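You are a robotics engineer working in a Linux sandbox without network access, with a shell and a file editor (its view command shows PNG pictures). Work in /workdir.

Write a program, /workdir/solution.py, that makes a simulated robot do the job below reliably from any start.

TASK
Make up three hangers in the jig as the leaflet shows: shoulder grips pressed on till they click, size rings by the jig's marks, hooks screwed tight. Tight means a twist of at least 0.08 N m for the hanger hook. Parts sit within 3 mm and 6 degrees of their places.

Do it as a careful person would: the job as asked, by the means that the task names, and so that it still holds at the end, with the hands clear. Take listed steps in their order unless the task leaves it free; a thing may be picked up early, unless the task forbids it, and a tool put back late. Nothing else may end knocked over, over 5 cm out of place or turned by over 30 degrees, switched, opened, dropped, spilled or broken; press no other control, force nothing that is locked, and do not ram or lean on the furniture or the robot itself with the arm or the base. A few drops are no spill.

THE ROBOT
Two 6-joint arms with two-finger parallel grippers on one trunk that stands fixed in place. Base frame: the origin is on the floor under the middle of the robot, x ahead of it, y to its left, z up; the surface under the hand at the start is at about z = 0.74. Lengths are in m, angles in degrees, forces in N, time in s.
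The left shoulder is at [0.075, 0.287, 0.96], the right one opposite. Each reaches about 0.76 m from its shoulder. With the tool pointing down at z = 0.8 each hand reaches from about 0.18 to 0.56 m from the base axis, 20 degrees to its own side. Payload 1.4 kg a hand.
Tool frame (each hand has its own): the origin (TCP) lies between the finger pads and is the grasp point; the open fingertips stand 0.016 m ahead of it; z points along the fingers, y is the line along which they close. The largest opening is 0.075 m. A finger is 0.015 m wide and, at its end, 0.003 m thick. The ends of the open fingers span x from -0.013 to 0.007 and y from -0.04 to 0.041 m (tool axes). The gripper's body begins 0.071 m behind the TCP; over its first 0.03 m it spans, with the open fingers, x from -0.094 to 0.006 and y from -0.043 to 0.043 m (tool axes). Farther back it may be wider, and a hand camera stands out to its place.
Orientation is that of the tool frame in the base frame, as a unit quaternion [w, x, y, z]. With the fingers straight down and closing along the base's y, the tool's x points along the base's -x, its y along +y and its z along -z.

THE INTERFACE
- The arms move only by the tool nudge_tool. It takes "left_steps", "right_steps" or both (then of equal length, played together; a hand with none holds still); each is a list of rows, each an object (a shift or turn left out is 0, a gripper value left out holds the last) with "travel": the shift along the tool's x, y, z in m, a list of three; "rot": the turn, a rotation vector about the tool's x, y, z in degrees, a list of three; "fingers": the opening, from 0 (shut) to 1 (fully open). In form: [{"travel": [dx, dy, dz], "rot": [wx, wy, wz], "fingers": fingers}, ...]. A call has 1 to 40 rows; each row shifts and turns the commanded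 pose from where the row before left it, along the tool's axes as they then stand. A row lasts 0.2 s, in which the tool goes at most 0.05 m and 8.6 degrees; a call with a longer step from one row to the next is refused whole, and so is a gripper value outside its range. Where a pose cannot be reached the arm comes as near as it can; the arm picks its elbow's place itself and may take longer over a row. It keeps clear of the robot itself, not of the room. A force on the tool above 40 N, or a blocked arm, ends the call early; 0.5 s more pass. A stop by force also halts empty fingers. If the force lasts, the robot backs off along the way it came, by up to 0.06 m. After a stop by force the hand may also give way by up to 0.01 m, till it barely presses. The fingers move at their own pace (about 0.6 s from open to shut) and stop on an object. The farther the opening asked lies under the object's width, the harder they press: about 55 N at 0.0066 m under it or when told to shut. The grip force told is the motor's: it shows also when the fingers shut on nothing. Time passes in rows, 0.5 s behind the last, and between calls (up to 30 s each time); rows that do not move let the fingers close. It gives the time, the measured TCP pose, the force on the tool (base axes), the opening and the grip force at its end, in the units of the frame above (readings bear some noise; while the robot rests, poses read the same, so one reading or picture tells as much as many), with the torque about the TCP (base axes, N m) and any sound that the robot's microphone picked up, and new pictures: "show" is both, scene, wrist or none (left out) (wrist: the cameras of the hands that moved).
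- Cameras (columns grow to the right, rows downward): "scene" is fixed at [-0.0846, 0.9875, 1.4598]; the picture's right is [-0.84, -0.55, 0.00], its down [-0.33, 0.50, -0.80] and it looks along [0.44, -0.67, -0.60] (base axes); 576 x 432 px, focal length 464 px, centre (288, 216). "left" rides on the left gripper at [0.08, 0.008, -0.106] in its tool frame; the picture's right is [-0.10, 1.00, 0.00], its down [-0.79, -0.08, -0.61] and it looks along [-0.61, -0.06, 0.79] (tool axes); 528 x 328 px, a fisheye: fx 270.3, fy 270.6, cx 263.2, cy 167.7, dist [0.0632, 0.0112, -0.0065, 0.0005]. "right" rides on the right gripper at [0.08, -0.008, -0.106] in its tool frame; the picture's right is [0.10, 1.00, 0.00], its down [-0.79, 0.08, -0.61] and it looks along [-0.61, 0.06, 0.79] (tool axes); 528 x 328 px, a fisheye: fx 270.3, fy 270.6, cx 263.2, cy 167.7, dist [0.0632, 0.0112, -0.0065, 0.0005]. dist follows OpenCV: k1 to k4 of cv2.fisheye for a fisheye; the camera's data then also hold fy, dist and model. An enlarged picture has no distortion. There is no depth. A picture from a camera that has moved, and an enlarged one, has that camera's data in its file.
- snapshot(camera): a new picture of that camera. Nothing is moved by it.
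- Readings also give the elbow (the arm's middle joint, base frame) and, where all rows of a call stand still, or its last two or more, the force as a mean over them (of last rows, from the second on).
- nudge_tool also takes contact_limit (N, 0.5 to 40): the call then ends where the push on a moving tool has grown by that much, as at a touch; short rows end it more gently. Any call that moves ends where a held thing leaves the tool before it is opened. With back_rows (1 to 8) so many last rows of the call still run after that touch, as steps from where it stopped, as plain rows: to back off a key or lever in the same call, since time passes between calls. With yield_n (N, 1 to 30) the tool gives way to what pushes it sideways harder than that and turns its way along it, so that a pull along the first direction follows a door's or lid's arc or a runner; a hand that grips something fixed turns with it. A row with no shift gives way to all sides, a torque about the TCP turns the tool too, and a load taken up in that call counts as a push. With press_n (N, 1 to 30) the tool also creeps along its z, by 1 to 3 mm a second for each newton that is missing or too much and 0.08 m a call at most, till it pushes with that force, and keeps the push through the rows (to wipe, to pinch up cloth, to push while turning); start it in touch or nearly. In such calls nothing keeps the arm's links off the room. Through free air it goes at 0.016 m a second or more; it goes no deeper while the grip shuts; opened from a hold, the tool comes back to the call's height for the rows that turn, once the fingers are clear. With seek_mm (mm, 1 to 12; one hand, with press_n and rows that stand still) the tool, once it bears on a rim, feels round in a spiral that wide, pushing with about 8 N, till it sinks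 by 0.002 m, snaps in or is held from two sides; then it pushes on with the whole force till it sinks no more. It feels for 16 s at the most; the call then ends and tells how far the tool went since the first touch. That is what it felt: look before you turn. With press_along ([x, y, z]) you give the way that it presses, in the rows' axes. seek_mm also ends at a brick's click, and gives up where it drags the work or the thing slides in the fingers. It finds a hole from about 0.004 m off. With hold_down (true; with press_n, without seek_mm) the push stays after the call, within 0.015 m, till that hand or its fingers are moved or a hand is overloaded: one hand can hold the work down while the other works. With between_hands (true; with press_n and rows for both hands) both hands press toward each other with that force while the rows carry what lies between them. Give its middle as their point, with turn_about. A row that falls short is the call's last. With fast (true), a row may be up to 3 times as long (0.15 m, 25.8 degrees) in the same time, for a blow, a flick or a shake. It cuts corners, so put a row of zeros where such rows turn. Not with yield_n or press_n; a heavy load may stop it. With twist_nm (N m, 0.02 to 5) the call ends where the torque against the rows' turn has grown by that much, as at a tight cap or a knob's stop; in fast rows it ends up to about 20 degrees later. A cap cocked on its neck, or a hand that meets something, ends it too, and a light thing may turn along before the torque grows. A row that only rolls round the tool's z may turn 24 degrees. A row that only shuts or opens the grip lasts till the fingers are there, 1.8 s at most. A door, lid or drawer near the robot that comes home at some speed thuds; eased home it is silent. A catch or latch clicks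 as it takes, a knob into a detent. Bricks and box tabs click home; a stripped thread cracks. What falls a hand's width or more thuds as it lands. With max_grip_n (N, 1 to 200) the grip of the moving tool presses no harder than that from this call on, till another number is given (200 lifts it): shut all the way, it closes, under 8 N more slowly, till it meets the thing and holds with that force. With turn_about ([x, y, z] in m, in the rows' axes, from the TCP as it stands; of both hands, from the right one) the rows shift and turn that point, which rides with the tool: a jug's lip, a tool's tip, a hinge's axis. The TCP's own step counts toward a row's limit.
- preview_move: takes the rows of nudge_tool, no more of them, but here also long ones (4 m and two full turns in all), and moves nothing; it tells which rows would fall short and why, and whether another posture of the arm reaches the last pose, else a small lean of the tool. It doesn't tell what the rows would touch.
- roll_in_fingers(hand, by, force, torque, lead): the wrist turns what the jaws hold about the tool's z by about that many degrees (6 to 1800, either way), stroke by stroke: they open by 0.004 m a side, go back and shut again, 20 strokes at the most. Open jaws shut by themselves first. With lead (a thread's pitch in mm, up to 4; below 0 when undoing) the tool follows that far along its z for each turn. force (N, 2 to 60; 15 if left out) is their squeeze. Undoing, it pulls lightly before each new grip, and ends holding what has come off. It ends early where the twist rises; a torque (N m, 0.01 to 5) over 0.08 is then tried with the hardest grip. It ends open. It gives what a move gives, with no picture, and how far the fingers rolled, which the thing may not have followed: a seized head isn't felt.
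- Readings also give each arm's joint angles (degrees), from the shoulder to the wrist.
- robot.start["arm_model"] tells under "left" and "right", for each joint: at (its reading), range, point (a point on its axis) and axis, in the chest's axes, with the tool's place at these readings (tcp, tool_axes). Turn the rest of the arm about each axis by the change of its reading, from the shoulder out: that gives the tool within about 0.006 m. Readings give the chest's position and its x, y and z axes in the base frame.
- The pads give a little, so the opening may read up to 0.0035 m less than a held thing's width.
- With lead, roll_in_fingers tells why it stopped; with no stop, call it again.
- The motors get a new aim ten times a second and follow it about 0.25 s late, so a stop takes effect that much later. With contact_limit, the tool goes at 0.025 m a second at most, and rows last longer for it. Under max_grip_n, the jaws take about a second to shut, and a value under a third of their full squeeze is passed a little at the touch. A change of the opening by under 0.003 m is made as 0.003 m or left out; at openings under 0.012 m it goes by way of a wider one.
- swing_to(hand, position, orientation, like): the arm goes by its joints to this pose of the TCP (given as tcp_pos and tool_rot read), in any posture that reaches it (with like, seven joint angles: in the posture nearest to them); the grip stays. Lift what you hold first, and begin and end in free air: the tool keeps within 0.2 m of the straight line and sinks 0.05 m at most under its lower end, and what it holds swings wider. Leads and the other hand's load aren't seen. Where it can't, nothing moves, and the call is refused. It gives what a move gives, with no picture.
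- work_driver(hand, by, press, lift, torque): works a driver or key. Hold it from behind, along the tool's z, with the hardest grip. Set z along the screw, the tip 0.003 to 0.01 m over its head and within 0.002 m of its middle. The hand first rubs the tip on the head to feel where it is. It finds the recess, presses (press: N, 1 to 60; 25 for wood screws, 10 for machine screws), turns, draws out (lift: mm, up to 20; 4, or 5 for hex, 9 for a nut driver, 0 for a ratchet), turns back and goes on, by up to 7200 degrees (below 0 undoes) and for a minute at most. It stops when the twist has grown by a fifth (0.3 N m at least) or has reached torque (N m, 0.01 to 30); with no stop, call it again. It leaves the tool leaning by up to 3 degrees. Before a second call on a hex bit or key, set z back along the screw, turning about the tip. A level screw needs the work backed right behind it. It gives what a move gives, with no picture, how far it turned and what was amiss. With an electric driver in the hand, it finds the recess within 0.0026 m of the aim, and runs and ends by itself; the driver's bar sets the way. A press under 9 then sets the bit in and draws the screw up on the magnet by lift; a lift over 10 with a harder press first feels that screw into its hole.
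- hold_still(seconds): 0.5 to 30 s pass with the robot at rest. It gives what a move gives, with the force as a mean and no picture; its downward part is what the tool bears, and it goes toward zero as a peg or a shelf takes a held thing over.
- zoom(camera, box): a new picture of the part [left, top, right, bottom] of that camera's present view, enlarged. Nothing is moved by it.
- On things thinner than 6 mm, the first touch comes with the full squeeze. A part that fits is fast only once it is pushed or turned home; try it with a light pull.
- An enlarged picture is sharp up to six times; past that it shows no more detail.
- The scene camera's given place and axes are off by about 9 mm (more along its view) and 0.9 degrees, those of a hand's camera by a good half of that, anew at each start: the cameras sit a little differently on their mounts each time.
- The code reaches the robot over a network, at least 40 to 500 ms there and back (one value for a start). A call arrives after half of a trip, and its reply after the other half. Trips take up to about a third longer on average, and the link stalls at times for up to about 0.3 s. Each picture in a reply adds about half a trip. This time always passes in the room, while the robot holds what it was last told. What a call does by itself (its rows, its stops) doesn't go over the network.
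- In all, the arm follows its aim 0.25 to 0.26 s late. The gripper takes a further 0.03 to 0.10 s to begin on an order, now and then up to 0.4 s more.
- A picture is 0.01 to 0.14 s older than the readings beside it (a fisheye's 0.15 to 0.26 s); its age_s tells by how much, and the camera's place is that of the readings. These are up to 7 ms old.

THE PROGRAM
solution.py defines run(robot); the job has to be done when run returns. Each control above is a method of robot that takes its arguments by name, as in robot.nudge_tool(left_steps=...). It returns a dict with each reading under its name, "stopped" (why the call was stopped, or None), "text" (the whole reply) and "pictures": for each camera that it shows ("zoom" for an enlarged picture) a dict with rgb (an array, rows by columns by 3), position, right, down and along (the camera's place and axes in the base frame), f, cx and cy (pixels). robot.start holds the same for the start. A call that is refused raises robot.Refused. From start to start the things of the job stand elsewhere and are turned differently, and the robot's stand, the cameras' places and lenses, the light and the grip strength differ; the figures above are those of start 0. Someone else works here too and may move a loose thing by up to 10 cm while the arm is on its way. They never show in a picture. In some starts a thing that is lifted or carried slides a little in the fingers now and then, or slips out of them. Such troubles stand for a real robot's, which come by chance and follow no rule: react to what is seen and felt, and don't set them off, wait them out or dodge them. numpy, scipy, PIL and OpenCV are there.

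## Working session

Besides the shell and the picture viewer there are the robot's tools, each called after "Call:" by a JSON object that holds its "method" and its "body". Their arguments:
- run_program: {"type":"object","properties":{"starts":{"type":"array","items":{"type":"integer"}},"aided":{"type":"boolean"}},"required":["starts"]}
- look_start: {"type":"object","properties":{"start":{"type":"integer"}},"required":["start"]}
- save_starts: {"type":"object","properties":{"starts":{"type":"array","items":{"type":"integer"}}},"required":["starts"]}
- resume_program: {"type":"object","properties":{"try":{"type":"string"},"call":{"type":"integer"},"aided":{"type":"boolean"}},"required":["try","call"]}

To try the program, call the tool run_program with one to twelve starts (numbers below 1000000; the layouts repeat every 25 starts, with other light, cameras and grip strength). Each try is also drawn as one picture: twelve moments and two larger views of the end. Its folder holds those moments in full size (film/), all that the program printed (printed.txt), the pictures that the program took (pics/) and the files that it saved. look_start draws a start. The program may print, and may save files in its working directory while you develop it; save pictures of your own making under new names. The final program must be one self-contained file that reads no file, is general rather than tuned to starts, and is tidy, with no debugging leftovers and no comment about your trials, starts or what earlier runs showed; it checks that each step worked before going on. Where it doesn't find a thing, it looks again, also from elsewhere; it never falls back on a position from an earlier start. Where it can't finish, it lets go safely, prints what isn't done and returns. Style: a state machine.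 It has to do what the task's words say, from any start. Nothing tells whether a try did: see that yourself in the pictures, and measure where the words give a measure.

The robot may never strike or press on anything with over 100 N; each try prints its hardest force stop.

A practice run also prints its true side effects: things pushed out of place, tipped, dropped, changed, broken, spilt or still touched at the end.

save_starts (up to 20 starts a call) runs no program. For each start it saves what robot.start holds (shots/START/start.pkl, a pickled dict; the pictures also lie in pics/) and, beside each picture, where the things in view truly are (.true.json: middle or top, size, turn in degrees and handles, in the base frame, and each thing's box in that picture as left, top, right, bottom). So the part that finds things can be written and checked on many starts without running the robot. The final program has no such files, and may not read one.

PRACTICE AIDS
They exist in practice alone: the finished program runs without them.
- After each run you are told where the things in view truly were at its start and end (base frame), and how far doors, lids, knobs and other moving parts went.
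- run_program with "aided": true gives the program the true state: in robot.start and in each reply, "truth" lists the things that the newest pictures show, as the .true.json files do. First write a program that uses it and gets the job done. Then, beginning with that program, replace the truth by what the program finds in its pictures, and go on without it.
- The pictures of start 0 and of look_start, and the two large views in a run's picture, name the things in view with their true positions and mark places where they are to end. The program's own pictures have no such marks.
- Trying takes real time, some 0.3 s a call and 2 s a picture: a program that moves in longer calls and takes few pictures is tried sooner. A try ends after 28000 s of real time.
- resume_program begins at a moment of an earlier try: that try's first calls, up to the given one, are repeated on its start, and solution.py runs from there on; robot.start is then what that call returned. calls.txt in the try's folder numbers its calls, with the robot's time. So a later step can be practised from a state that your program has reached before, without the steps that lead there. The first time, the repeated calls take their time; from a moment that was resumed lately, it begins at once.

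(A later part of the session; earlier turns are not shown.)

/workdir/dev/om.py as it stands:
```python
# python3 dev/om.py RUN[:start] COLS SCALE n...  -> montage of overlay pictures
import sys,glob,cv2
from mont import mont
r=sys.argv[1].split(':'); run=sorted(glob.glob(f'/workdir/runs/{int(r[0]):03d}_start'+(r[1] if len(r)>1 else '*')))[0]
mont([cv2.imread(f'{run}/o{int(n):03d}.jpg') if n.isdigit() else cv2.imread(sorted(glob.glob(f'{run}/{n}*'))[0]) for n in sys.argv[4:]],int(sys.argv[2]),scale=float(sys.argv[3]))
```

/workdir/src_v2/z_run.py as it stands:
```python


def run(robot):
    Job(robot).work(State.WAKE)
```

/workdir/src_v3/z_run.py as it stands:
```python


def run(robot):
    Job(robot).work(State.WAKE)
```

```bash
cd /workdir && cat dev/h.py; cat dev/ck.py; cat build.py
```

```text
# dev harness (never part of the final program)
import os,json,io,glob,traceback,re,resource
DBG={'n':0,'log':None,'t0':time.process_time(),'truth':None}
LAST=None; MESS=None; STOP=None; RESUME=None; VERBOSE=False
def log(*a):
    if DBG['log'] is None: DBG['log']=open('log.txt','a')
    print(*a,file=DBG['log'],flush=True)
def fmt(v,d=1): return ' '.join(f'{x:.{d}f}' for x in v)
def off(a,b): return fmt(step_between(a,b)/MM_DEG)
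def tilt_of(T): return f'{angle_between(T[:3,2],[0,0,-1]):.0f}'
class Stop(BaseException): pass
def PEEK(tag,a): pass
def NOTE(tag,*a):
    PEEK(tag,a)
    if tag=='call':
        arm,r=a
        if VERBOSE: log('   c',arm.robot.n,arm.hand[0],'aim',fmt(arm.aim),'| lag',fmt(arm.aim-np.delete(r[arm.hand+'_joint angles'],2)),'| F',fmt(r[arm.hand+'_force']),'|',[l for l in r['text'].split('\n') if not l.startswith(('clock','left','right','chest'))])
        if r.get('heard'): log('  HEARD',r['heard'],'call',arm.robot.n)
        odd=[l for l in r['text'].split('\n') if not l.startswith(('clock','left_','right_','chest')) and 'joints allow' not in l]
        key=re.sub(r'[-\d.]+','#',' '.join(odd)); DBG[key]=DBG.get(key,0)+1
        if (DBG[key]<=1 and odd and odd!=['']) or (DBG[key]<12 and re.search('short|clear|slip|left the|not ',key)): log('  TEXT',arm.robot.n,' '.join(odd)[:300],'| q',fmt(arm.q,0))
        if r['stopped']: log('  STOPPED',r['stopped'],'call',arm.robot.n,'F',fmt(r[arm.hand+'_force']))
    elif tag=='fit':
        arm,thing,views,fit=a; ns=[]
        for view in views:
            DBG['n']+=1; n=DBG['n']; ns.append(n)
            im=view.rgb[:,:,::-1].copy()
            P=carry(fit.pose,thing.shape.outline(carry(inverse(fit.pose),view.pose[:3,3]))[0]); P=P[unhidden(view,P,())]
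            uv=np.round(view.project(P)).astype(int); im[uv[:,1],uv[:,0]]=(0,255,0) if fit.good else (0,0,255)
            cv2.putText(im,f'{n} {thing.kind} {fit.support:.2f} {fit.share:.2f}',(4,16),0,.55,(0,255,255),2); cv2.imwrite(f'o{n:03d}.jpg',im,[1,92])
        d=step_between(thing.pose,fit.pose); d=np.r_[thing.pose[:3,:3]@d[:3],thing.pose[:3,:3]@d[3:]]/MM_DEG
        log(f'  o{",".join(map(str,ns))} c{arm.robot.n} {arm.hand[0]} {thing.kind}{"*" if thing is arm.load else ""} {fit.support:.2f}/{fit.count}/{fit.share:.2f}/{fit.surprise:.0f}{"" if fit.good else " BAD"} | {fmt(d)}')
    elif tag=='state':
        job,state=a; DBG['job']=job; robot=job.cell.robot; extra=''
        if state is State.PICK:
            t=job.transfer; extra=f'{t.thing.kind} at {fmt(t.thing.pose[:2,3],3)} {t.arm.hand} w{t.grasp.width/MM:.0f} {"final" if t.final else "relay"} tilt {tilt_of(t.thing.pose@t.grasp.pose)}>{tilt_of(t.spot.pose@t.grasp.pose)}'
        log(f'{state.name} call {robot.n} cpu {time.process_time()-DBG["t0"]:.0f} [{job.place}] {extra}')
        if state in(State.CHOOSE,State.FASTEN,State.DELIVER): save(job,state,f'ck{robot.n}.pkl')
        if STOP and eval(STOP): raise Stop
        if MESS and state is State.CHOOSE and job.marks and 'messed' not in DBG and job.place and job.place.kind=='bar' and job.place.slot==2 and eval(MESS):
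            DBG['messed']=1; mess(job)
    elif tag=='stud':
        eye,view,fit,stud=a; log(f'  stud {eye.hand[0]} {stud.support:.2f}/{stud.count}',fmt(step_between(fit.pose,stud.pose)[:2]/MM,2))
        im=cv2.resize(view.rgb[:,:,::-1],None,fx=3,fy=3,interpolation=cv2.INTER_CUBIC)
        for pose,col in ((fit.pose,(0,0,255)),(stud.pose,(0,255,0))):
            uv=np.round((view.project(carry(pose,STUD.edge_points(carry(inverse(pose),view.pose[:3,3]))))+.5)*3-.5).astype(int); uv=uv[((uv>0)&(uv<np.array(im.shape[1::-1]))).all(1)]; im[uv[:,1],uv[:,0]]=col
        if len(uv):
            u,v=uv.mean(0).astype(int).clip(110); cv2.imwrite(f's{DBG["n"]:03d}.jpg',im[v-110:v+110,u-110:u+110],[1,92])
    elif tag=='crept': pass
    elif tag=='nudge':
        if VERBOSE: log('   want',fmt(a[2],2),'| got',fmt(a[0].q-a[1],2),'| stick',fmt(a[0].stickiness.ravel(),1))
    elif tag=='gripped': log('  gap',round(a[0].gap/MM,1),'off',fmt(a[2]/MM_DEG),'q',fmt(a[0].q,0))
    elif tag=='miss': log('  miss',fmt(a[0].landing_miss(a[1],a[2]),2),'q',fmt(a[0].q,0))
    elif tag=='lined': log('  lined',a[0],fmt(a[1],2))
    elif tag=='depth': log('  depth',off(a[1],a[0].pose))
    elif tag=='home': DBG['home']=a[1]; log('  depth',off(a[1],a[0].pose))
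    elif tag=='press': log('  press',a[1],f'{abs(a[2]).max():.1f} lag {abs(a[0].aim-a[0].q).max():.1f}',fmt(carry(inverse(DBG['home'])@a[0].tool,a[3])/MM),'tilt',tilt_of(a[0].tool),a[0].heard)
    elif tag=='turned': log(f'  turned {a[1]:.0f} F{a[2]:.0f} gap {a[0].gap/MM:.1f} lag',fmt(a[0].aim-a[0].q))
    elif tag=='marks': log('  marks',{c:(len(p),round(np.median(p)/MM) if p else None) for c,p in a[0].items()})
    else: log(' ',tag,*a)
def mess(job):
    cell=job.cell; gone=[]
    def tip(thing,axis):
        goals=table_spots(cell,thing,[(resting(thing.shape,from_step(np.r_[0,0,0,axis*73*DEG])@thing.pose),0.0)],0.03)
        c,t=plan_route(cell,thing,goals,[],[])
        log('MESS tip',thing.kind,c)
        if not t: return
        take(cell,t.arm,thing,t.grasp); put_down(cell,t.arm,spot_for_load(cell,t.arm,goals))
        log('MESS now',fmt(thing.pose[2,:3]),fmt(thing.middle,3))
    def drop(thing):
        goals=[s._replace(pose=raised(s.pose,0.02)) for s in table_spots(cell,thing,[(rx(20),0.0)],0.07)]
        c,t=plan_route(cell,thing,goals,[],[])
        log('MESS drop',thing.kind,c)
        if not t: return
        take(cell,t.arm,thing,t.grasp); cell.travel(t.arm,t.arm.joints(t.spot.pose@inverse(t.arm.hold))); let_go(t.arm); log('MESS at',fmt(thing.middle,3))
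    grips=cell.of_kind('grip'); ring=cell.of_kind('ring')[0]; hook=cell.of_kind('hook')[1]
    for f,thing in [(lambda g:tip(g,g.pose[:3,1]),grips[0]),(lambda g:(tip(g,g.pose[:3,1]),tip(g,g.pose[:3,1])),grips[1]),(lambda g:tip(g,g.pose[:3,0]),grips[2]),(lambda g:tip(g,g.pose[:3,1]),ring),(drop,hook)]:
        try: f(thing)
        except Trouble as e: log('MESS trouble',e); job.recover()
        gone.append(thing)
    for thing in gone: job.forget(thing)
    log('MESS done')
def shared(robot): return {'robot':robot,**{k:v.shape for k,v in KINDS.items()},**{k:v for k,v in globals().items() if isinstance(v,type) and k[0].isupper() and k not in('Rotation','ConvexHull')}}
def save(job,state,name):
    ids={id(v):k for k,v in shared(job.cell.robot).items()}
    class P(pickle.Pickler):
        def persistent_id(s,o):
            if id(o) in ids: return ids[id(o)]
            if isinstance(o,View): return 'lens:'+[a.hand for a in job.cell.arms if a.lens is o][0]
        def reducer_override(s,o):
            if isinstance(o,(Transfer,Grasp,Spot)): return type(o),tuple(o)
            return NotImplemented
    with open(name,'wb') as f: P(f).dump((job,state.name,job.cell.robot.n))
    if not os.path.exists('lens.pkl'): pickle.dump({a.hand:vars(a.lens) for a in job.cell.arms},open('lens.pkl','wb'))
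def load(robot,path):
    sh=shared(robot); lenses=pickle.load(open(os.path.dirname(path)+'/lens.pkl','rb'))
    class U(pickle.Unpickler):
        def persistent_load(s,k):
            if k.startswith('lens:'): v=View.__new__(View); vars(v).update(lenses[k[5:]]); return v
            return sh[k]
    return U(open(path,'rb')).load()
class Counting:
    def __init__(s,robot,n=0): s.r,s.n,s.start,s.Refused=robot,n,robot.start,robot.Refused
    def __getattr__(s,name):
        def call(**k):
            if LAST and s.n>=LAST: raise Stop
            out=getattr(s.r,name)(**k); s.n+=1; return out
        return call
_print=print
def print(*a,**k):
    key='P'+str(a[0]); DBG[key]=DBG.get(key,0)+1
    if 'file' in k: _print(*a,**k)
    elif DBG[key]==1: _print(' '.join(map(str,a))[:900 if 'Traceback' in key else 70])
    if 'file' not in k: log('!!',*a)
def run(robot):
    robot=Counting(robot)
    if robot.start['clock']>1:
        job,name,robot.n=load(robot,RESUME); state=State[name]
    else: job,state=Job(robot),State.WAKE
    try: job.work(state)
    except Stop: pass
    except Exception: print(traceback.format_exc()[-900:])
    pickle.dump([(t.kind,t.colour,t.pose) for t in [job.cell.jig]+job.cell.things if t],open('things.pkl','wb'))
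    print('calls',robot.n,'cpu',round(time.process_time()-DBG['t0']),'done',sum(p.done for p in job.places),'MB',resource.getrusage(0).ru_maxrss//1024)
from lib import *
import lib,os,time,pickle
exec(open('/workdir/dev/h.py').read().split('class Counting')[0],lib.__dict__); lib.NOTE=lambda *a:None
class R: n=0
def ck(run,start,call=None):
    d=rundir(run,start); calls=sorted(int(f.split('/ck')[-1][:-4]) for f in glob.glob(d+'/ck*.pkl'))
    call=calls[-1] if call is None else max(c for c in calls if c<=call)
    return lib.load(R(),f'{d}/ck{call}.pkl')[0]
import glob,sys,re
src=''.join(open(f).read() for f in sorted(glob.glob('/workdir/src/[a-y]_*.py')))
if len(sys.argv)>1:
    opts=[a for a in sys.argv[1:] if '=' in a]
    src+='\n\nimport pickle,time\nnp.set_printoptions(precision=2,suppress=True,linewidth=200)\n'+''.join(open(a).read() for a in sys.argv[1:] if '=' not in a)+'\n'+'\n'.join(opts)+'\n'
else:
    src=re.sub(r'^ *NOTE\(.*\n','',src,flags=re.M)+open('/workdir/src/z_run.py').read()
compile(src,'solution.py','exec'); open('/workdir/solution.py','w').write(src)
```

```bash
cd /workdir && for s in 38 40 41 43; do echo "== $s"; awk '/near hanger/ && /bar of/ {p=1} /grip of the far/ {if(p){exit}} p' runs/042_start$s/log.txt | cut -c1-150 | head -70; done
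```

```text
== 38
CHOOSE call 286 cpu 56 [the bar of the near hanger] 
PICK call 286 cpu 57 [the bar of the near hanger] bar at 0.496 0.006 left w26 relay tilt 18>18
  o156 c292 l bar 0.95/310/0.74/2 | 0.4 -1.9 1.6 0.1 -0.1 -0.1
  o157 c295 l bar 0.94/299/0.58/1 | -0.5 -0.8 0.4 0.2 0.0 -0.0
  o158 c298 l bar 0.95/287/0.56/1 | 0.2 -0.4 0.1 0.3 0.2 -0.0
  gap 26.0 off 0.4 0.3 0.8 -0.1 0.3 -0.0 q 42 61 62 38 95 21
  o159 c306 l bar* 0.96/182/0.64/2 | 1.3 0.2 0.2 0.7 0.3 -0.2
DELIVER call 306 cpu 59 [the bar of the near hanger] 
  o160 c311 l jig 0.87/700/0.98/1 | 0.1 0.2 -1.3 0.2 -0.0 0.0
  o161 c312 l bar* 0.96/179/0.95/2 | 1.0 -0.1 -0.8 0.4 2.6 -0.0
  o162 c315 l jig 0.86/700/0.98/0 | 0.2 -0.1 0.1 -0.0 -0.0 0.0
  o163 c316 l bar* 0.93/181/0.91/0 | 0.4 -0.1 -0.5 -0.3 -0.4 0.1
  lined 7 -0.14 -0.92 -0.00 -0.12 0.18 -0.02
  o164 c329 l bar 0.96/282/0.79/1 | -1.3 0.6 -0.4 0.2 0.2 -0.2
CHOOSE call 329 cpu 63 [the bar of the near hanger] 
PICK call 329 cpu 63 [the bar of the near hanger] bar at 0.457 0.665 left w5 final tilt 32>58
  o165 c333 l bar 0.93/375/0.68/1 | -2.7 -0.6 0.9 0.1 0.0 -0.2
  o166 c338 l bar 0.93/424/0.69/0 | -0.0 -0.0 0.4 0.0 -0.0 -0.0
  o167 c341 l bar 0.92/395/0.74/0 | 0.1 -0.0 -0.1 0.1 0.0 -0.0
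  gap 3.4 off 0.1 -0.1 -0.7 0.0 -0.2 -0.1 q -17 72 53 51 122 -90
  o168 c348 l bar* 0.96/330/0.82/6 | -0.1 -0.1 -7.4 -5.6 -1.9 0.1
DELIVER call 348 cpu 64 [the bar of the near hanger] 
  o169 c354 l jig 0.82/514/0.89/2 | 0.2 -0.7 0.6 0.0 0.0 -0.1
  o170 c355 l bar* 0.92/330/0.91/2 | -4.0 -0.2 0.8 -0.2 3.1 -0.2
  o171 c358 l jig 0.84/498/0.78/1 | -0.2 0.1 -0.3 -0.0 0.1 0.0
  o172 c359 l bar* 0.95/322/0.83/2 | -2.3 -0.1 0.3 -0.2 2.3 0.0
  o173 c362 r jig 0.86/700/0.59/1 | -0.5 0.4 0.8 0.1 0.0 -0.0
  o174 c363 l jig 0.85/502/0.78/1 | 0.1 0.1 0.2 -0.0 -0.0 0.0
  o175 c364 r jig 0.86/700/0.41/7 | 0.4 0.3 0.6 0.0 -0.0 0.0
  o176,177 c364 l bar* 0.94/613/0.88/0 | 0.9 0.2 -0.1 0.1 -0.3 0.4
  miss 9.28 -2.45 -0.00 -0.11 -4.37 -0.56 q 15 4 138 -17 102 13
  lined 2 0.92 -0.23 -0.00 -0.07 -0.31 0.10
  o178 c367 l jig 0.89/465/0.84/0 | 0.1 -0.1 0.1 0.0 0.0 -0.0
  o179 c368 r jig 0.85/699/0.57/21 | 0.6 0.5 1.1 0.1 -0.1 -0.0
  o180,181 c368 l bar* 0.96/650/0.79/1 | -1.5 -0.1 0.0 0.1 1.2 0.5
  miss 2.47 -0.33 -0.00 -0.20 -1.52 -0.42 q 16 4 141 -25 102 12
  lined 6 0.82 -0.17 -0.00 -0.23 -0.49 0.04
  o182 c375 l jig 0.88/460/0.79/2 | 0.6 0.5 0.5 0.0 -0.0 0.0
  o183 c378 r jig 0.86/698/0.55/2 | 0.5 0.4 0.7 0.0 -0.1 0.0
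  o184,185 c378 l bar* 0.94/650/0.83/2 | -2.0 -0.1 -0.0 -0.1 1.4 0.5
  miss 3.07 0.49 -0.00 -0.12 -1.90 -0.43 q 15 4 142 -28 102 12
  lined 2 0.54 0.47 -0.00 -0.18 -0.46 0.06
  o186 c381 l jig 0.89/457/0.84/2 | 0.3 0.7 0.2 0.0 0.0 0.1
  o187 c382 r jig 0.87/698/0.44/4 | 0.7 0.5 1.1 0.1 -0.1 0.0
  o188,189 c382 l bar* 0.92/654/0.90/1 | -1.2 -0.1 0.0 -0.0 0.9 0.4
  miss 1.59 0.69 -0.00 -0.17 -1.40 -0.32 q 15 4 144 -31 102 11
  o190 c387 l jig 0.89/416/0.86/2 | -0.2 0.3 -0.5 -0.1 0.1 0.1
  o191 c388 r jig 0.74/700/0.32/8 BAD | 1.0 0.9 1.5 0.1 -0.2 0.0
  o192 c388 l bar* 0.87/258/0.83/4 | -3.3 0.2 1.2 0.1 -2.0 -0.1
  depth -21.0 -0.7 26.0 -0.8 7.7 -0.2
  o193 c393 l jig 0.88/386/0.85/2 | -0.3 -0.6 -0.3 -0.0 0.1 0.0
  o194 c396 r jig 0.73/700/0.40/3 BAD | 0.7 0.7 1.0 0.1 -0.1 0.0
  o195 c396 l bar* 0.85/253/0.89/4 | -3.5 -0.0 0.3 0.3 -0.0 -2.2
  depth -22.6 -1.8 25.0 -1.6 6.3 -2.4
  o196 c399 l jig 0.89/388/0.85/3 | -0.2 -0.9 -0.4 -0.0 0.1 -0.0
  o197 c400 r jig 0.79/699/0.56/4 | 0.8 0.7 1.1 0.1 -0.1 0.0
  o198,199 c400 l bar* 0.55/610/0.56/4 BAD | -3.1 -1.3 -0.3 -0.4 0.1 1.7
!! DELIVER: the bar is not to be seen at its spot
RECOVER call 400 cpu 77 [the bar of the near hanger] 
  o200 c404 l bar* 0.90/225/0.81/1 | -1.8 -0.8 -0.2 -0.6 1.9 -0.0
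CHOOSE call 408 cpu 77 [the bar of the near hanger] 
DELIVER call 408 cpu 77 [the bar of the near hanger] 
  o201 c413 l jig 0.90/449/0.86/2 | -0.3 -0.6 0.0 0.0 0.1 -0.1
  o202 c414 l bar* 0.89/225/0.81/0 | -0.1 -0.0 -0.0 -0.1 0.2 -0.4
  o203 c417 l jig 0.87/438/0.76/1 | 0.1 0.2 -0.2 -0.0 0.0 0.0
  o204 c418 l bar* 0.86/202/0.81/0 | -0.9 -0.4 -0.0 -0.2 0.8 -0.3
  o205 c421 r jig 0.75/700/0.51/1 BAD | 0.6 0.1 0.5 0.1 -0.1 -0.0
  o206 c422 l jig 0.86/440/0.77/1 | 0.0 0.3 -0.0 0.0 0.0 0.0
  o207 c425 r jig 0.76/700/0.49/1 BAD | 0.7 0.2 0.7 0.1 -0.1 -0.0
  o208 c425 l bar* 0.84/226/0.86/0 | 0.4 -0.1 0.0 0.0 -0.4 -0.5
== 40
CHOOSE call 301 cpu 57 [the bar of the near hanger] 
PICK call 301 cpu 58 [the bar of the near hanger] bar at 0.496 0.046 left w26 relay tilt 36>36
  o151 c307 l bar 0.95/383/0.91/0 | 1.8 -0.9 0.5 -0.1 -0.1 0.0
  o152 c310 l bar 0.95/308/0.87/1 | -0.7 -2.2 0.4 -0.0 -0.1 -0.2
  o153 c313 l bar 0.93/315/0.81/1 | 0.7 0.2 -0.2 -0.1 0.1 0.1
  gap 25.9 off 0.1 -0.5 -0.3 -0.1 -0.1 -0.0 q 38 51 89 7 98 14
  o154 c322 l bar* 0.87/298/0.81/2 | -0.2 0.6 0.1 -0.1 0.1 -0.1
DELIVER call 322 cpu 59 [the bar of the near hanger] 
  o155 c326 l jig 0.90/700/0.95/1 | -0.5 0.5 -0.4 -0.0 0.0 -0.0
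  o156 c327 l bar* 0.88/298/0.81/0 | -0.4 0.1 0.5 0.3 0.2 0.1
  o157 c330 l jig 0.88/700/0.95/0 | -0.1 -0.1 0.1 -0.0 0.0 -0.0
  o158 c331 l bar* 0.87/298/0.81/0 | -0.5 -0.1 -0.6 -0.4 -0.3 -0.1
  lined 2 1.90 -0.43 0.00 0.04 -0.39 0.09
  o159 c339 l bar 0.95/376/0.91/0 | -0.3 0.3 -0.1 0.1 -0.1 -0.0
CHOOSE call 339 cpu 69 [the bar of the near hanger] 
PICK call 339 cpu 69 [the bar of the near hanger] bar at 0.393 0.748 left w5 final tilt 32>58
  o160 c343 l bar 0.92/423/0.74/1 | -2.5 0.4 0.4 0.2 0.3 0.1
  o161 c346 l bar 0.94/423/0.74/0 | -0.5 0.1 0.3 0.2 -0.0 -0.5
  o162 c349 l bar 0.95/407/0.74/1 | -1.0 -0.3 -0.2 0.2 0.1 0.1
  gap 3.5 off 0.7 0.8 -0.7 -0.3 0.5 0.0 q -27 69 61 44 122 -103
  o163 c364 l bar* 0.97/339/0.81/3 | -0.5 0.4 -6.6 -3.7 -1.5 0.1
DELIVER call 364 cpu 70 [the bar of the near hanger] 
  o164 c368 l jig 0.83/524/0.92/1 | 0.1 -0.5 0.5 0.0 0.0 -0.0
  o165 c371 l bar* 0.96/332/0.81/4 | -4.7 -0.2 1.2 -0.2 3.4 -0.7
  o166 c374 l jig 0.85/503/0.84/3 | 0.1 0.7 0.2 -0.0 0.0 0.1
  o167 c375 l bar* 0.96/279/0.84/1 | -1.5 0.1 0.1 -0.1 1.7 0.1
  o168 c378 r jig 0.89/700/0.82/1 | -0.7 0.0 0.6 0.0 -0.0 0.0
  o169 c379 l jig 0.87/509/0.78/1 | 0.0 0.0 0.1 -0.0 -0.0 0.0
  o170 c380 r jig 0.90/700/0.55/0 | -0.0 0.0 0.1 0.0 -0.0 -0.0
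  o171,172 c380 l bar* 0.90/719/0.67/0 | 0.8 0.0 0.0 -0.0 -1.2 0.1
  miss 7.93 -0.44 0.00 0.03 -2.45 -0.02 q 7 -4 150 -19 96 6
  lined 4 -0.31 -0.90 0.00 0.09 -0.24 -0.48
  o173 c385 l jig 0.87/491/0.90/3 | 0.0 -0.7 -0.0 -0.0 0.0 -0.0
  o174 c386 r jig 0.90/700/0.81/1 | -0.3 -0.1 -0.1 -0.0 0.0 0.0
  o175,176 c386 l bar* 0.94/682/0.85/4 | -2.9 -0.1 -0.1 -0.1 2.2 0.9
  miss 2.73 -1.41 0.00 0.11 -2.44 -1.46 q 7 -4 151 -23 96 6
  lined 4 0.57 -0.08 0.00 -0.21 -0.22 -0.17
  o177 c391 l jig 0.89/496/0.93/3 | -0.1 -0.8 -0.1 -0.0 0.1 -0.1
  o178 c392 r jig 0.89/700/0.75/3 | -0.5 -0.1 -0.2 -0.0 0.0 0.0
  o179,180 c392 l bar* 0.87/675/0.69/2 | -2.0 -0.0 -0.0 0.0 1.3 0.5
  miss 2.49 -0.19 0.00 -0.26 -1.55 -0.73 q 7 -4 153 -28 95 5
  lined 2 0.36 0.38 0.00 -0.05 -0.27 0.02
  o181 c395 l jig 0.87/468/0.91/1 | 0.0 -0.5 0.0 -0.0 0.0 0.0
  o182 c396 r jig 0.88/700/0.55/5 | -0.6 -0.1 -0.2 -0.0 0.0 0.0
  o183,184 c396 l bar* 0.91/645/0.73/9 | 4.9 0.1 0.2 0.1 -3.4 -1.4
  miss -4.39 0.49 0.00 -0.16 3.07 1.50 q 6 -3 155 -31 94 5
  o185 c401 l jig 0.90/418/0.91/5 | -0.4 -1.1 -0.5 -0.1 0.1 -0.1
  o186 c402 r jig 0.83/700/0.63/7 | -0.7 -0.1 -0.3 -0.0 0.0 0.1
  o187,188 c402 l bar* 0.93/595/0.78/10 | -5.7 -0.5 -0.2 -0.3 2.4 -1.2
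  depth -23.9 -0.5 26.5 0.4 3.8 -0.5
!! DELIVER: the left arm did not arrive
RECOVER call 405 cpu 78 [the bar of the near hanger] 
  o189 c410 l bar* 0.94/228/0.80/3 | -4.0 -0.4 -0.2 -0.2 1.6 -1.0
CHOOSE call 414 cpu 78 [the bar of the near hanger] 
DELIVER call 414 cpu 78 [the bar of the near hanger] 
  o190 c419 l jig 0.89/456/0.90/2 | 0.1 -0.8 0.5 -0.0 0.0 -0.0
  o191 c420 l bar* 0.94/230/0.80/0 | 0.6 0.1 0.1 0.1 -0.7 -0.1
  o192 c423 l jig 0.87/480/0.82/2 | -0.3 0.4 -0.5 -0.0 0.0 0.1
  o193 c424 l bar* 0.95/225/0.84/1 | 0.0 0.2 0.1 0.2 0.3 1.0
  o194 c427 r jig 0.89/700/0.85/1 | -0.4 0.2 0.5 0.1 -0.0 0.0
  o195 c428 l jig 0.87/464/0.73/1 | 0.1 -0.2 0.1 -0.0 -0.0 -0.0
  o196 c429 r jig 0.90/700/0.84/6 | 0.3 0.2 0.6 0.0 -0.0 0.0
  o197,198 c429 l bar* 0.97/583/0.91/4 | -2.2 -0.1 -0.0 -0.1 3.0 0.4
  miss 10.19 -1.07 0.00 -0.13 -5.45 -1.56 q 8 -3 153 -27 99 7
  lined 4 0.87 0.69 0.00 -0.08 -0.25 0.06
  o199 c434 l jig 0.92/464/0.85/1 | -0.1 -0.6 0.1 0.0 0.0 -0.0
  o200 c435 r jig 0.88/700/0.61/20 | 0.5 0.6 1.1 0.1 -0.1 0.0
  o201,202 c435 l bar* 0.90/579/0.67/0 | -0.6 -0.1 -0.1 -0.0 0.5 0.2
  miss 1.29 0.42 0.00 -0.00 -0.76 -0.12 q 8 -1 157 -39 98 6
  o203 c440 l jig 0.92/520/0.71/1 | -0.2 0.7 -0.4 0.0 0.0 0.1
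== 41
CHOOSE call 397 cpu 94 [the bar of the near hanger] 
PICK call 397 cpu 94 [the bar of the near hanger] bar at 0.422 -0.073 left w5 relay tilt 30>60
  o227 c403 l bar 0.88/433/0.81/1 | -0.2 -1.6 -0.3 0.0 0.3 -0.4
  o228 c406 l bar 0.91/446/0.78/0 | -0.6 -0.6 0.1 -0.2 0.0 0.4
  o229 c409 l bar 0.96/329/0.82/0 | 0.3 0.2 -0.0 -0.2 0.1 0.1
  gap 3.3 off 0.5 -0.8 -0.5 0.3 -0.3 -0.2 q 32 50 86 28 64 -52
  o230 c419 l bar* 0.88/482/0.75/2 | 0.4 -1.1 -0.7 -0.5 -0.5 0.1
DELIVER call 419 cpu 96 [the bar of the near hanger] 
  o231 c423 l jig 0.89/700/0.94/6 | -1.8 1.6 -1.0 0.1 0.1 0.1
  o232 c424 l bar* 0.95/476/0.93/2 | -0.1 0.6 1.5 0.1 -0.9 -0.2
  o233 c427 l jig 0.89/700/0.95/2 | 0.3 0.5 0.5 -0.0 -0.0 0.1
  o234 c428 l bar* 0.94/476/0.93/0 | -0.2 0.4 0.7 0.2 -0.1 0.1
  lined 2 1.36 -0.39 0.00 -0.33 -0.28 -0.07
  o235 c436 l bar 0.95/468/0.86/0 | -1.2 0.0 0.1 -0.1 -0.1 -0.0
CHOOSE call 436 cpu 103 [the bar of the near hanger] 
PICK call 436 cpu 103 [the bar of the near hanger] bar at 0.244 0.661 left w5 final tilt 15>15
  o236 c440 l bar 0.96/429/0.89/1 | 0.8 0.9 -0.4 -0.1 -0.2 0.1
  o237 c443 l bar 0.97/420/0.89/0 | 0.6 -0.0 -0.2 0.0 -0.2 -0.1
  o238 c446 l bar 0.97/396/0.88/0 | -0.1 -0.0 -0.0 0.0 -0.2 0.1
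  gap 3.4 off -0.7 -0.3 0.0 0.1 -0.5 -0.0 q -57 38 87 45 80 -39
  o239 c457 l bar* 0.91/374/0.93/0 | -0.3 -0.1 0.1 0.0 -0.0 -0.0
DELIVER call 457 cpu 105 [the bar of the near hanger] 
  o240 c460 l jig 0.83/698/0.78/0 | -0.1 0.4 0.3 -0.0 -0.0 0.0
  o241 c461 l bar* 0.94/375/0.94/1 | 0.9 0.2 -1.0 0.2 -0.5 0.2
  o242 c464 l jig 0.83/697/0.83/2 | 0.1 0.4 0.3 0.0 -0.0 0.0
  o243 c465 l bar* 0.94/375/0.94/0 | -0.2 0.1 0.1 -0.1 0.4 -0.1
  o244 c468 r jig 0.87/654/0.89/0 | -0.3 -0.2 -0.1 -0.0 0.0 0.0
  o245 c469 l jig 0.84/698/0.78/2 | 0.3 0.0 0.2 0.0 -0.0 -0.0
  o246 c470 r jig 0.86/653/0.78/0 | -0.1 0.1 -0.0 -0.0 0.0 0.0
  o247,248 c470 l bar* 0.89/759/0.81/1 | -1.2 -0.7 1.8 -0.4 -0.1 -0.3
  miss 10.93 0.81 0.00 0.21 -2.82 0.87 q 5 10 113 46 98 36
  lined 3 -0.64 0.80 0.00 0.18 0.07 -0.02
  o249 c474 l jig 0.83/698/0.75/2 | 0.5 -0.4 0.2 -0.0 -0.0 -0.0
  o250 c475 r jig 0.86/657/0.86/1 | -0.1 0.2 0.1 -0.0 0.0 0.0
  o251,252 c475 l bar* 0.87/745/0.72/0 | -0.1 -0.1 0.2 0.1 0.3 0.1
  miss -0.33 0.49 0.00 0.02 -0.20 -0.12 q 5 9 114 43 99 37
  o253 c480 l jig 0.87/700/0.77/1 | 0.3 0.3 -0.1 -0.0 -0.0 0.0
  o254 c481 r jig 0.87/675/0.76/3 | -0.1 0.4 0.2 -0.0 -0.0 0.0
  o255,256 c481 l bar* 0.87/672/0.82/0 | 0.3 -0.5 -0.2 -0.0 -0.7 -0.1
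  depth 0.1 0.9 0.5 0.1 0.6 0.0
  o257 c485 l jig 0.88/698/0.77/0 | 0.2 0.4 -0.1 -0.0 -0.0 0.0
  o258 c486 r jig 0.87/675/0.86/6 | -0.2 0.5 0.4 -0.0 -0.0 0.0
  o259,260 c486 l bar 0.89/775/0.71/0 | -0.3 -0.2 0.5 -0.0 -0.1 -0.0
  depth 0.3 0.2 0.5 0.1 0.1 0.0
FASTEN call 486 cpu 114 [the bar of the near hanger] 
== 43
CHOOSE call 256 cpu 64 [the bar of the near hanger] 
PICK call 256 cpu 65 [the bar of the near hanger] bar at 0.431 0.007 right w5 final tilt 20>70
  o187 c262 r bar 0.89/380/0.77/0 | 1.0 -0.7 0.1 -0.0 0.2 -0.2
  o188 c265 r bar 0.91/375/0.74/1 | 0.5 0.4 0.8 -0.2 -0.1 -0.3
  o189 c268 r bar 0.91/353/0.74/1 | 1.2 -0.5 0.1 -0.0 0.2 0.3
  gap 3.6 off 0.3 -0.1 0.0 0.2 -0.1 -0.2 q 17 46 101 29 72 109
  o190 c278 r bar* 0.97/240/0.81/1 | -0.4 -0.1 -2.0 -1.7 0.0 0.3
DELIVER call 278 cpu 66 [the bar of the near hanger] 
  o191 c282 r jig 0.89/508/0.76/11 | 2.5 -3.0 1.4 -0.4 -0.2 -0.3
  o192 c285 r bar* 0.94/277/0.82/1 | -1.1 -0.0 0.1 0.0 1.5 -0.1
  o193 c288 r jig 0.89/467/0.77/15 | -1.1 1.6 -0.5 0.1 -0.0 0.1
  o194 c289 r bar* 0.94/254/0.81/1 | -1.1 -0.0 -0.0 -0.1 1.2 0.1
  o195 c292 l jig 0.91/700/0.95/2 | -0.1 -1.4 0.1 -0.2 0.0 0.1
  o196 c293 r jig 0.90/488/0.76/4 | -0.1 0.4 0.3 0.0 -0.0 0.0
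  o197 c294 l jig 0.89/700/0.92/2 | 0.2 -0.1 -0.0 -0.0 -0.1 -0.1
  o198,199 c294 r bar* 0.91/657/0.83/1 | 1.0 0.0 0.0 0.0 -0.9 0.6
  miss 1.60 3.78 0.00 1.03 -1.48 -1.07 q 72 61 52 28 152 47
  lined 5 0.50 -0.62 0.00 -0.07 -0.69 -0.32
  o200 c300 r jig 0.89/470/0.70/2 | -0.3 0.5 0.0 0.1 -0.0 0.0
  o201 c301 l jig 0.88/700/0.97/2 | 0.3 -0.0 -0.0 -0.0 -0.1 -0.1
  o202,203 c301 r bar* 0.91/676/0.81/0 | 0.1 -0.1 -0.0 0.0 -0.1 0.0
  miss 0.26 -0.38 0.00 -0.04 -0.54 -0.37 q 72 61 51 28 153 48
  o204 c306 r jig 0.90/547/0.57/1 | -0.1 0.4 0.4 0.0 -0.0 0.0
  o205 c307 l jig 0.89/700/0.92/4 | 0.4 0.0 -0.0 -0.0 -0.1 -0.1
  o206,207 c307 r bar* 0.90/591/0.76/0 | 0.1 0.1 -0.0 0.1 -0.1 -0.2
  depth -0.4 -0.5 0.2 -0.1 0.1 -0.3
  o208 c311 r jig 0.89/255/0.53/1 | 0.2 -0.6 0.0 -0.0 -0.0 -0.0
  o209 c312 l jig 0.88/700/0.94/4 | 0.4 -0.0 -0.0 -0.0 -0.1 -0.1
  o210,211 c312 r bar 0.86/695/0.65/1 | 0.5 0.7 0.2 0.1 -0.3 0.0
  depth -0.5 -0.7 0.2 -0.1 0.3 -0.2
FASTEN call 312 cpu 76 [the bar of the near hanger] 
```

```bash
cd /workdir && python3 build.py dev/h.py "STOP='robot.n>404'" VERBOSE=True "RESUME='/workdir/runs/042_start40/ck364.pkl'" && python3 dev/om.py 042:40 4 0.75 171 172 183 184 187 188 189 185
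```

```text
(no output)
```

View /workdir/m.png

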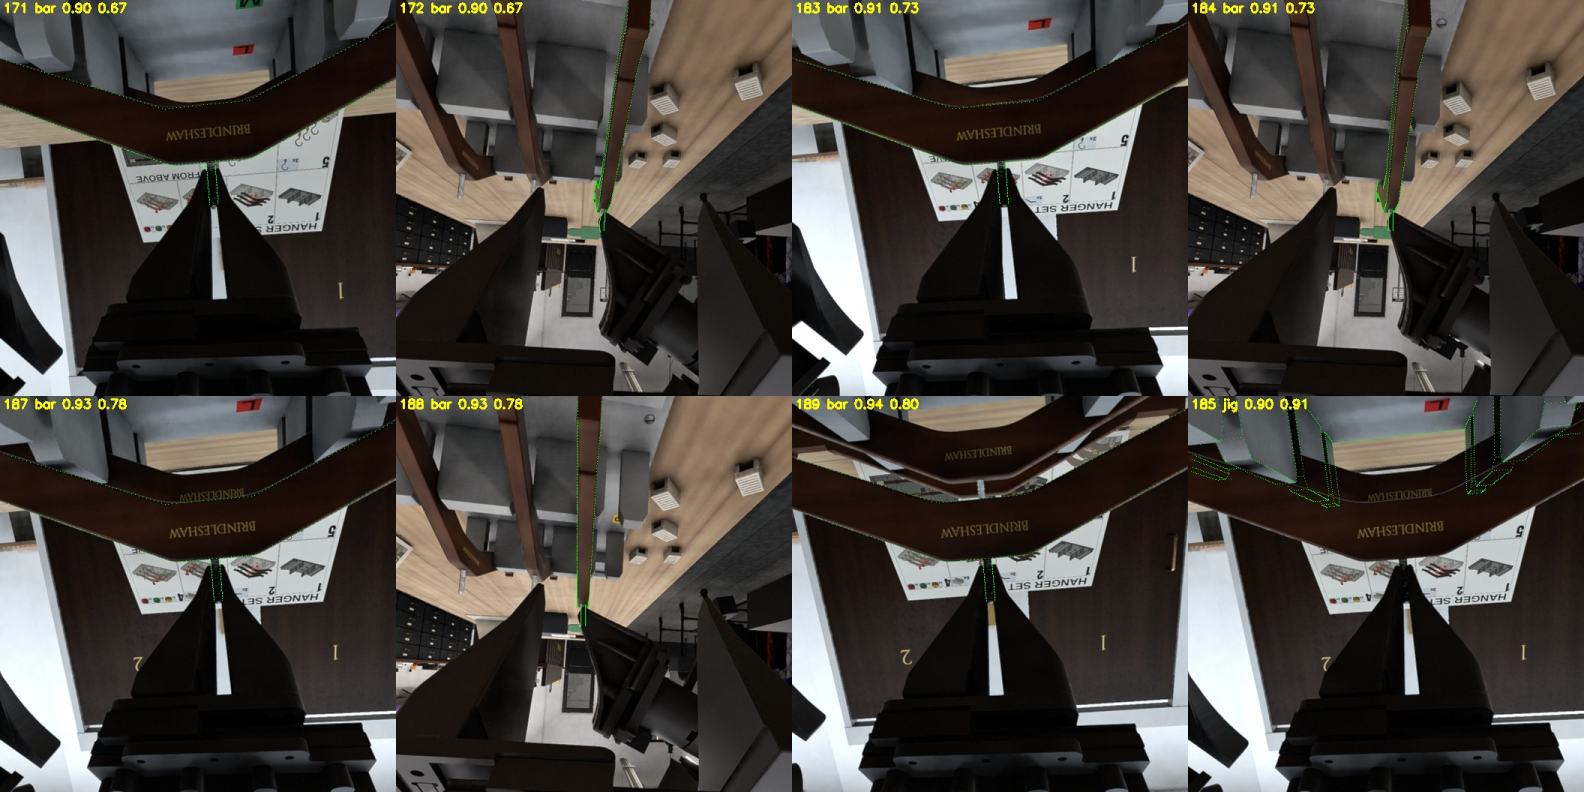

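Call:
{"method": "resume_program", "body": {"try": "042_start40", "call": 364}}

```text
start 40: the program ran to its end; ended at 568 s after 43 calls; force stops 0; side effects: none; picture: runs/043_start40/film.png
truly, at the start (base frame, m): hanger bar middle [0.496, 0.546, 0.746], turned -178.0 degrees; red size ring middle [0.46, -0.104, 0.747], turned -24.0 degrees; hanger bar middle [0.511, 0.679, 0.746], turned 174.0 degrees; green size ring middle [0.407, -0.194, 0.747], turned 108.0 degrees; hanger bar middle [0.528, -0.016, 0.746], turned -1.0 degrees; yellow size ring middle [0.379, -0.097, 0.747], turned -98.0 degrees; hanger hook middle [0.673, -0.153, 0.794], turned -104.0 degrees; shoulder grip middle [0.307, 0.408, 0.748], turned -92.0 degrees; shoulder grip middle [0.36, 0.424, 0.748], turned 78.0 degrees; hanger hook middle [0.605, -0.136, 0.794], turned -104.0 degrees; shoulder grip middle [0.341, 0.329, 0.748], turned -36.0 degrees; shoulder grip middle [0.292, 0.207, 0.748], turned -48.0 degrees; hanger hook middle [0.537, -0.119, 0.794], turned -104.0 degrees; shoulder grip middle [0.363, 0.251, 0.748], turned 132.0 degrees; shoulder grip middle [0.279, 0.108, 0.748], turned -37.0 degrees; scrap tray middle [0.47, -0.57, 0.755], turned -90.0 degrees
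truly, at the end (base frame, m): hanger bar middle [0.495, 0.27, 0.819], turned 90.0 degrees; red size ring middle [0.46, -0.104, 0.747], turned -24.0 degrees; hanger bar middle [0.565, 0.27, 0.82], turned 90.0 degrees; green size ring middle [0.407, -0.194, 0.747], turned 108.0 degrees; hanger bar middle [0.425, 0.27, 0.819], turned 90.0 degrees; yellow size ring middle [0.379, -0.097, 0.747], turned -98.0 degrees; hanger hook middle [0.673, -0.153, 0.794], turned -104.0 degrees; shoulder grip middle [0.307, 0.408, 0.748], turned -92.0 degrees; shoulder grip middle [0.371, 0.499, 0.748], turned 78.0 degrees; hanger hook middle [0.605, -0.136, 0.794], turned -104.0 degrees; shoulder grip middle [0.341, 0.329, 0.748], turned -36.0 degrees; shoulder grip middle [0.292, 0.207, 0.748], turned -48.0 degrees; hanger hook middle [0.537, -0.119, 0.794], turned -104.0 degrees; shoulder grip middle [0.363, 0.251, 0.748], turned 132.0 degrees; shoulder grip middle [0.279, 0.108, 0.748], turned -37.0 degrees
PICK: the grip is not where it was
calls 407 cpu 12 done 3 MB 129
```

```bash
cd /workdir && cut -c1-210 runs/043_start40/log.txt | head -70
```

```text
DELIVER call 364 cpu 0 [the bar of the near hanger] 
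   c 365 l aim 6.1 -6.3 144.4 -8.3 94.5 5.5 | lag 0.1 6.7 21.8 -29.6 0.6 0.1 | F 0.2 0.0 0.6 | []
   c 366 l aim 6.1 -6.3 144.4 -8.3 94.5 5.5 | lag 0.0 0.5 0.6 -2.6 0.4 0.1 | F -0.9 1.3 1.6 | []
  o1 c368 l jig 0.87/548/0.92/2 | -0.7 0.1 -0.0 0.1 0.2 0.0
  o2 c369 l bar* 0.96/333/0.81/3 | -4.7 -0.2 1.1 -0.2 3.4 -0.7
   c 370 l aim 6.7 -3.8 150.1 -19.8 95.9 5.9 | lag 0.3 0.9 0.5 -1.3 0.5 -0.1 | F 0.5 0.5 1.6 | []
  o3 c372 l jig 0.89/499/0.87/3 | 0.6 0.4 0.4 -0.0 -0.1 0.1
  o4 c373 l bar* 0.96/282/0.84/1 | -1.6 0.2 0.0 -0.0 1.8 0.1
   c 374 r aim 39.4 44.5 63.1 43.7 53.2 -49.8 | lag 0.1 1.3 -1.8 -0.5 -1.0 -1.0 | F -4.9 -2.4 -0.1 | []
  o5 c376 r jig 0.89/700/0.86/1 | -0.4 0.1 0.5 0.0 -0.0 -0.0
  o6 c377 l jig 0.90/509/0.84/0 | 0.1 -0.0 0.1 -0.0 -0.0 0.0
  o7 c378 r jig 0.90/700/0.88/0 | -0.0 0.0 0.0 0.0 -0.0 -0.0
  o8,9 c378 l bar* 0.90/723/0.65/1 | 0.8 -0.0 0.0 -0.0 -1.2 -0.0
  miss 8.28 -1.32 0.00 0.13 -2.42 -0.09 q 6 -5 150 -19 95 6
   c 379 l aim 6.7 -4.5 150.6 -22.8 95.8 5.9 | lag -0.1 -0.0 -0.4 -0.4 -0.3 0.2 | F 0.7 0.7 -1.8 | []
   want 0.37 0.00 0.89 -3.87 0.43 -0.11 | got 0.39 0.01 1.27 -3.52 0.70 -0.30 | stick 0.3 0.2 0.1 0.7 1.0 0.1 0.3 0.3 -0.1 1.0 0.7 0.3
   c 380 l aim 6.8 -4.5 151.0 -23.6 95.8 5.9 | lag 0.1 0.0 -0.0 -0.9 0.9 -0.1 | F 0.2 -0.4 -1.0 | []
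   want 0.00 0.00 0.00 -1.18 -0.27 0.18 | got -0.05 -0.01 0.01 -0.29 -1.22 0.31 | stick 0.3 0.2 0.1 0.8 1.0 0.1 0.3 0.3 -0.2 1.0 0.6 0.3
   c 381 l aim 6.7 -4.5 151.0 -23.5 95.7 5.9 | lag -0.2 -0.0 0.0 -0.4 -0.5 0.2 | F 0.2 -0.4 -1.8 | []
   want 0.00 0.00 0.00 -0.81 0.82 -0.10 | got 0.21 -0.03 0.07 -0.37 1.30 -0.30 | stick 0.3 0.2 0.1 0.9 0.9 0.1 0.3 0.3 -0.2 1.0 0.6 0.2
   c 382 l aim 6.9 -4.5 151.1 -23.7 96.1 5.9 | lag 0.1 -0.0 0.1 -0.4 0.9 -0.2 | F -0.5 -0.3 -0.3 | []
   want 0.00 0.00 0.00 -0.66 -0.11 0.21 | got -0.15 0.06 -0.07 -0.23 -0.98 0.40 | stick 0.3 0.2 0.1 1.0 0.9 0.0 0.3 0.3 -0.2 1.0 0.5 0.2
   c 383 l aim 6.8 -4.5 151.0 -23.6 95.9 5.9 | lag 0.1 0.0 0.0 -0.2 -0.0 0.0 | F -0.5 -0.3 -1.0 | []
   want 0.00 0.00 0.00 -0.27 0.67 -0.17 | got -0.10 -0.02 0.04 -0.08 0.70 -0.20 | stick 0.3 0.2 0.1 1.0 0.8 0.0 0.3 0.3 -0.2 1.0 0.5 0.2
  lined 5 0.91 -0.18 0.00 -0.06 -0.24 -0.03
  o10 c384 l jig 0.90/490/0.93/2 | 0.1 -0.6 0.2 -0.1 -0.0 -0.0
  o11 c385 r jig 0.88/700/0.96/2 | -0.4 -0.1 -0.1 -0.0 0.0 0.0
  o12,13 c385 l bar* 0.91/739/0.70/0 | -0.0 -0.0 0.0 -0.0 0.0 0.0
  miss 0.93 -0.66 0.00 -0.11 -0.24 -0.11 q 7 -5 151 -23 96 6
   c 386 l aim 6.7 -1.0 151.0 -23.4 95.9 5.9 | lag -0.0 0.6 0.0 0.4 0.0 0.1 | F -0.2 0.2 1.7 | []
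   c 387 l aim 6.7 -1.6 151.0 -23.8 95.9 5.8 | lag -0.0 -0.0 0.0 0.0 0.0 -0.0 | F 1.2 -0.8 -1.6 | []
   c 388 l aim 6.7 3.9 153.9 -31.9 95.5 6.1 | lag -0.0 1.5 0.7 -1.1 -0.4 0.2 | F -1.7 0.2 3.9 | []
   c 389 l aim 6.7 2.4 153.2 -30.8 95.9 5.9 | lag 0.0 0.0 0.0 0.1 -0.0 0.0 | F -1.2 -0.1 0.9 | []
  o14 c390 l jig 0.89/542/0.86/1 | -0.2 -0.4 -0.3 -0.0 -0.0 -0.1
  o15 c391 r jig 0.89/700/0.88/5 | -0.6 -0.0 -0.2 -0.0 0.0 0.1
  o16,17 c391 l bar* 0.90/597/0.78/7 | -4.3 -0.6 -0.4 -0.2 3.1 1.0
  depth 3.4 0.1 -0.0 0.1 -2.8 1.2
   c 392 l aim 6.7 2.4 153.2 -30.8 95.9 5.9 | lag -0.1 0.0 0.0 0.1 -0.1 0.0 | F 1.2 0.5 0.5 | []
   c 393 l aim 6.9 -6.3 148.9 -18.5 96.0 5.9 | lag -0.0 -1.0 -1.1 1.8 0.0 0.0 | F 0.5 -0.1 -2.3 | []
   c 394 l aim 6.9 -5.3 150.0 -20.3 96.0 5.9 | lag 0.0 -0.0 -0.0 -0.2 -0.0 0.0 | F 0.6 -0.4 0.4 | []
  o18 c395 l jig 0.94/340/0.87/3 | -0.0 -0.8 0.3 0.0 -0.1 -0.1
  o19 c396 r jig 0.88/700/0.92/8 | -0.8 -0.0 -0.2 -0.0 0.0 0.1
  o20,21 c396 l bar 0.89/715/0.63/0 | 0.1 0.2 0.2 0.1 0.3 -0.9
  depth -0.1 -0.2 0.2 -0.1 -0.3 0.2
FASTEN call 396 cpu 10 [the bar of the near hanger] 
CHOOSE call 396 cpu 10 [the left grip of the far hanger] 
PICK call 396 cpu 11 [the left grip of the far hanger] grip at 0.313 0.431 left w32 final tilt 22>22
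   c 397 r aim -35.2 -25.5 95.8 60.8 90.6 0.6 | lag -0.8 -0.0 1.0 0.8 0.3 0.8 | F 0.5 -0.2 3.5 | []
   c 399 l aim 6.9 -5.3 150.0 -20.3 96.0 5.9 | lag -0.1 -0.0 -0.0 -0.2 -0.0 0.0 | F -0.5 0.8 0.6 | []
   c 400 l aim -24.6 19.4 128.6 16.2 78.2 -27.9 | lag -0.1 1.0 0.0 -1.4 -0.6 -0.3 | F -0.2 -0.6 1.3 | []
  o22 c402 l grip 0.60/108/0.86/61 BAD | 42.6 3.9 -1.2 -0.2 -1.2 7.3
!! PICK: the grip is not where it was
RECOVER call 402 cpu 12 [the left grip of the far hanger] 
   c 404 l aim -24.5 18.4 128.6 17.6 78.8 -27.6 | lag -0.0 -0.0 -0.0 0.4 0.0 -0.1 | F 0.5 -0.5 -0.4 | []
   c 405 l aim -24.4 12.6 124.5 26.2 79.5 -27.3 | lag -0.1 -1.4 -0.8 1.2 0.4 0.2 | F -0.5 0.3 -1.7 | []
   c 406 l aim -24.3 14.0 125.3 25.0 79.1 -27.5 | lag -0.0 0.0 -0.0 -0.4 0.1 -0.0 | F 0.5 0.7 0.0 | []
CHOOSE call 407 cpu 12 [the left grip of the far hanger] 
!! calls 407 cpu 12 done 3 MB 129
```

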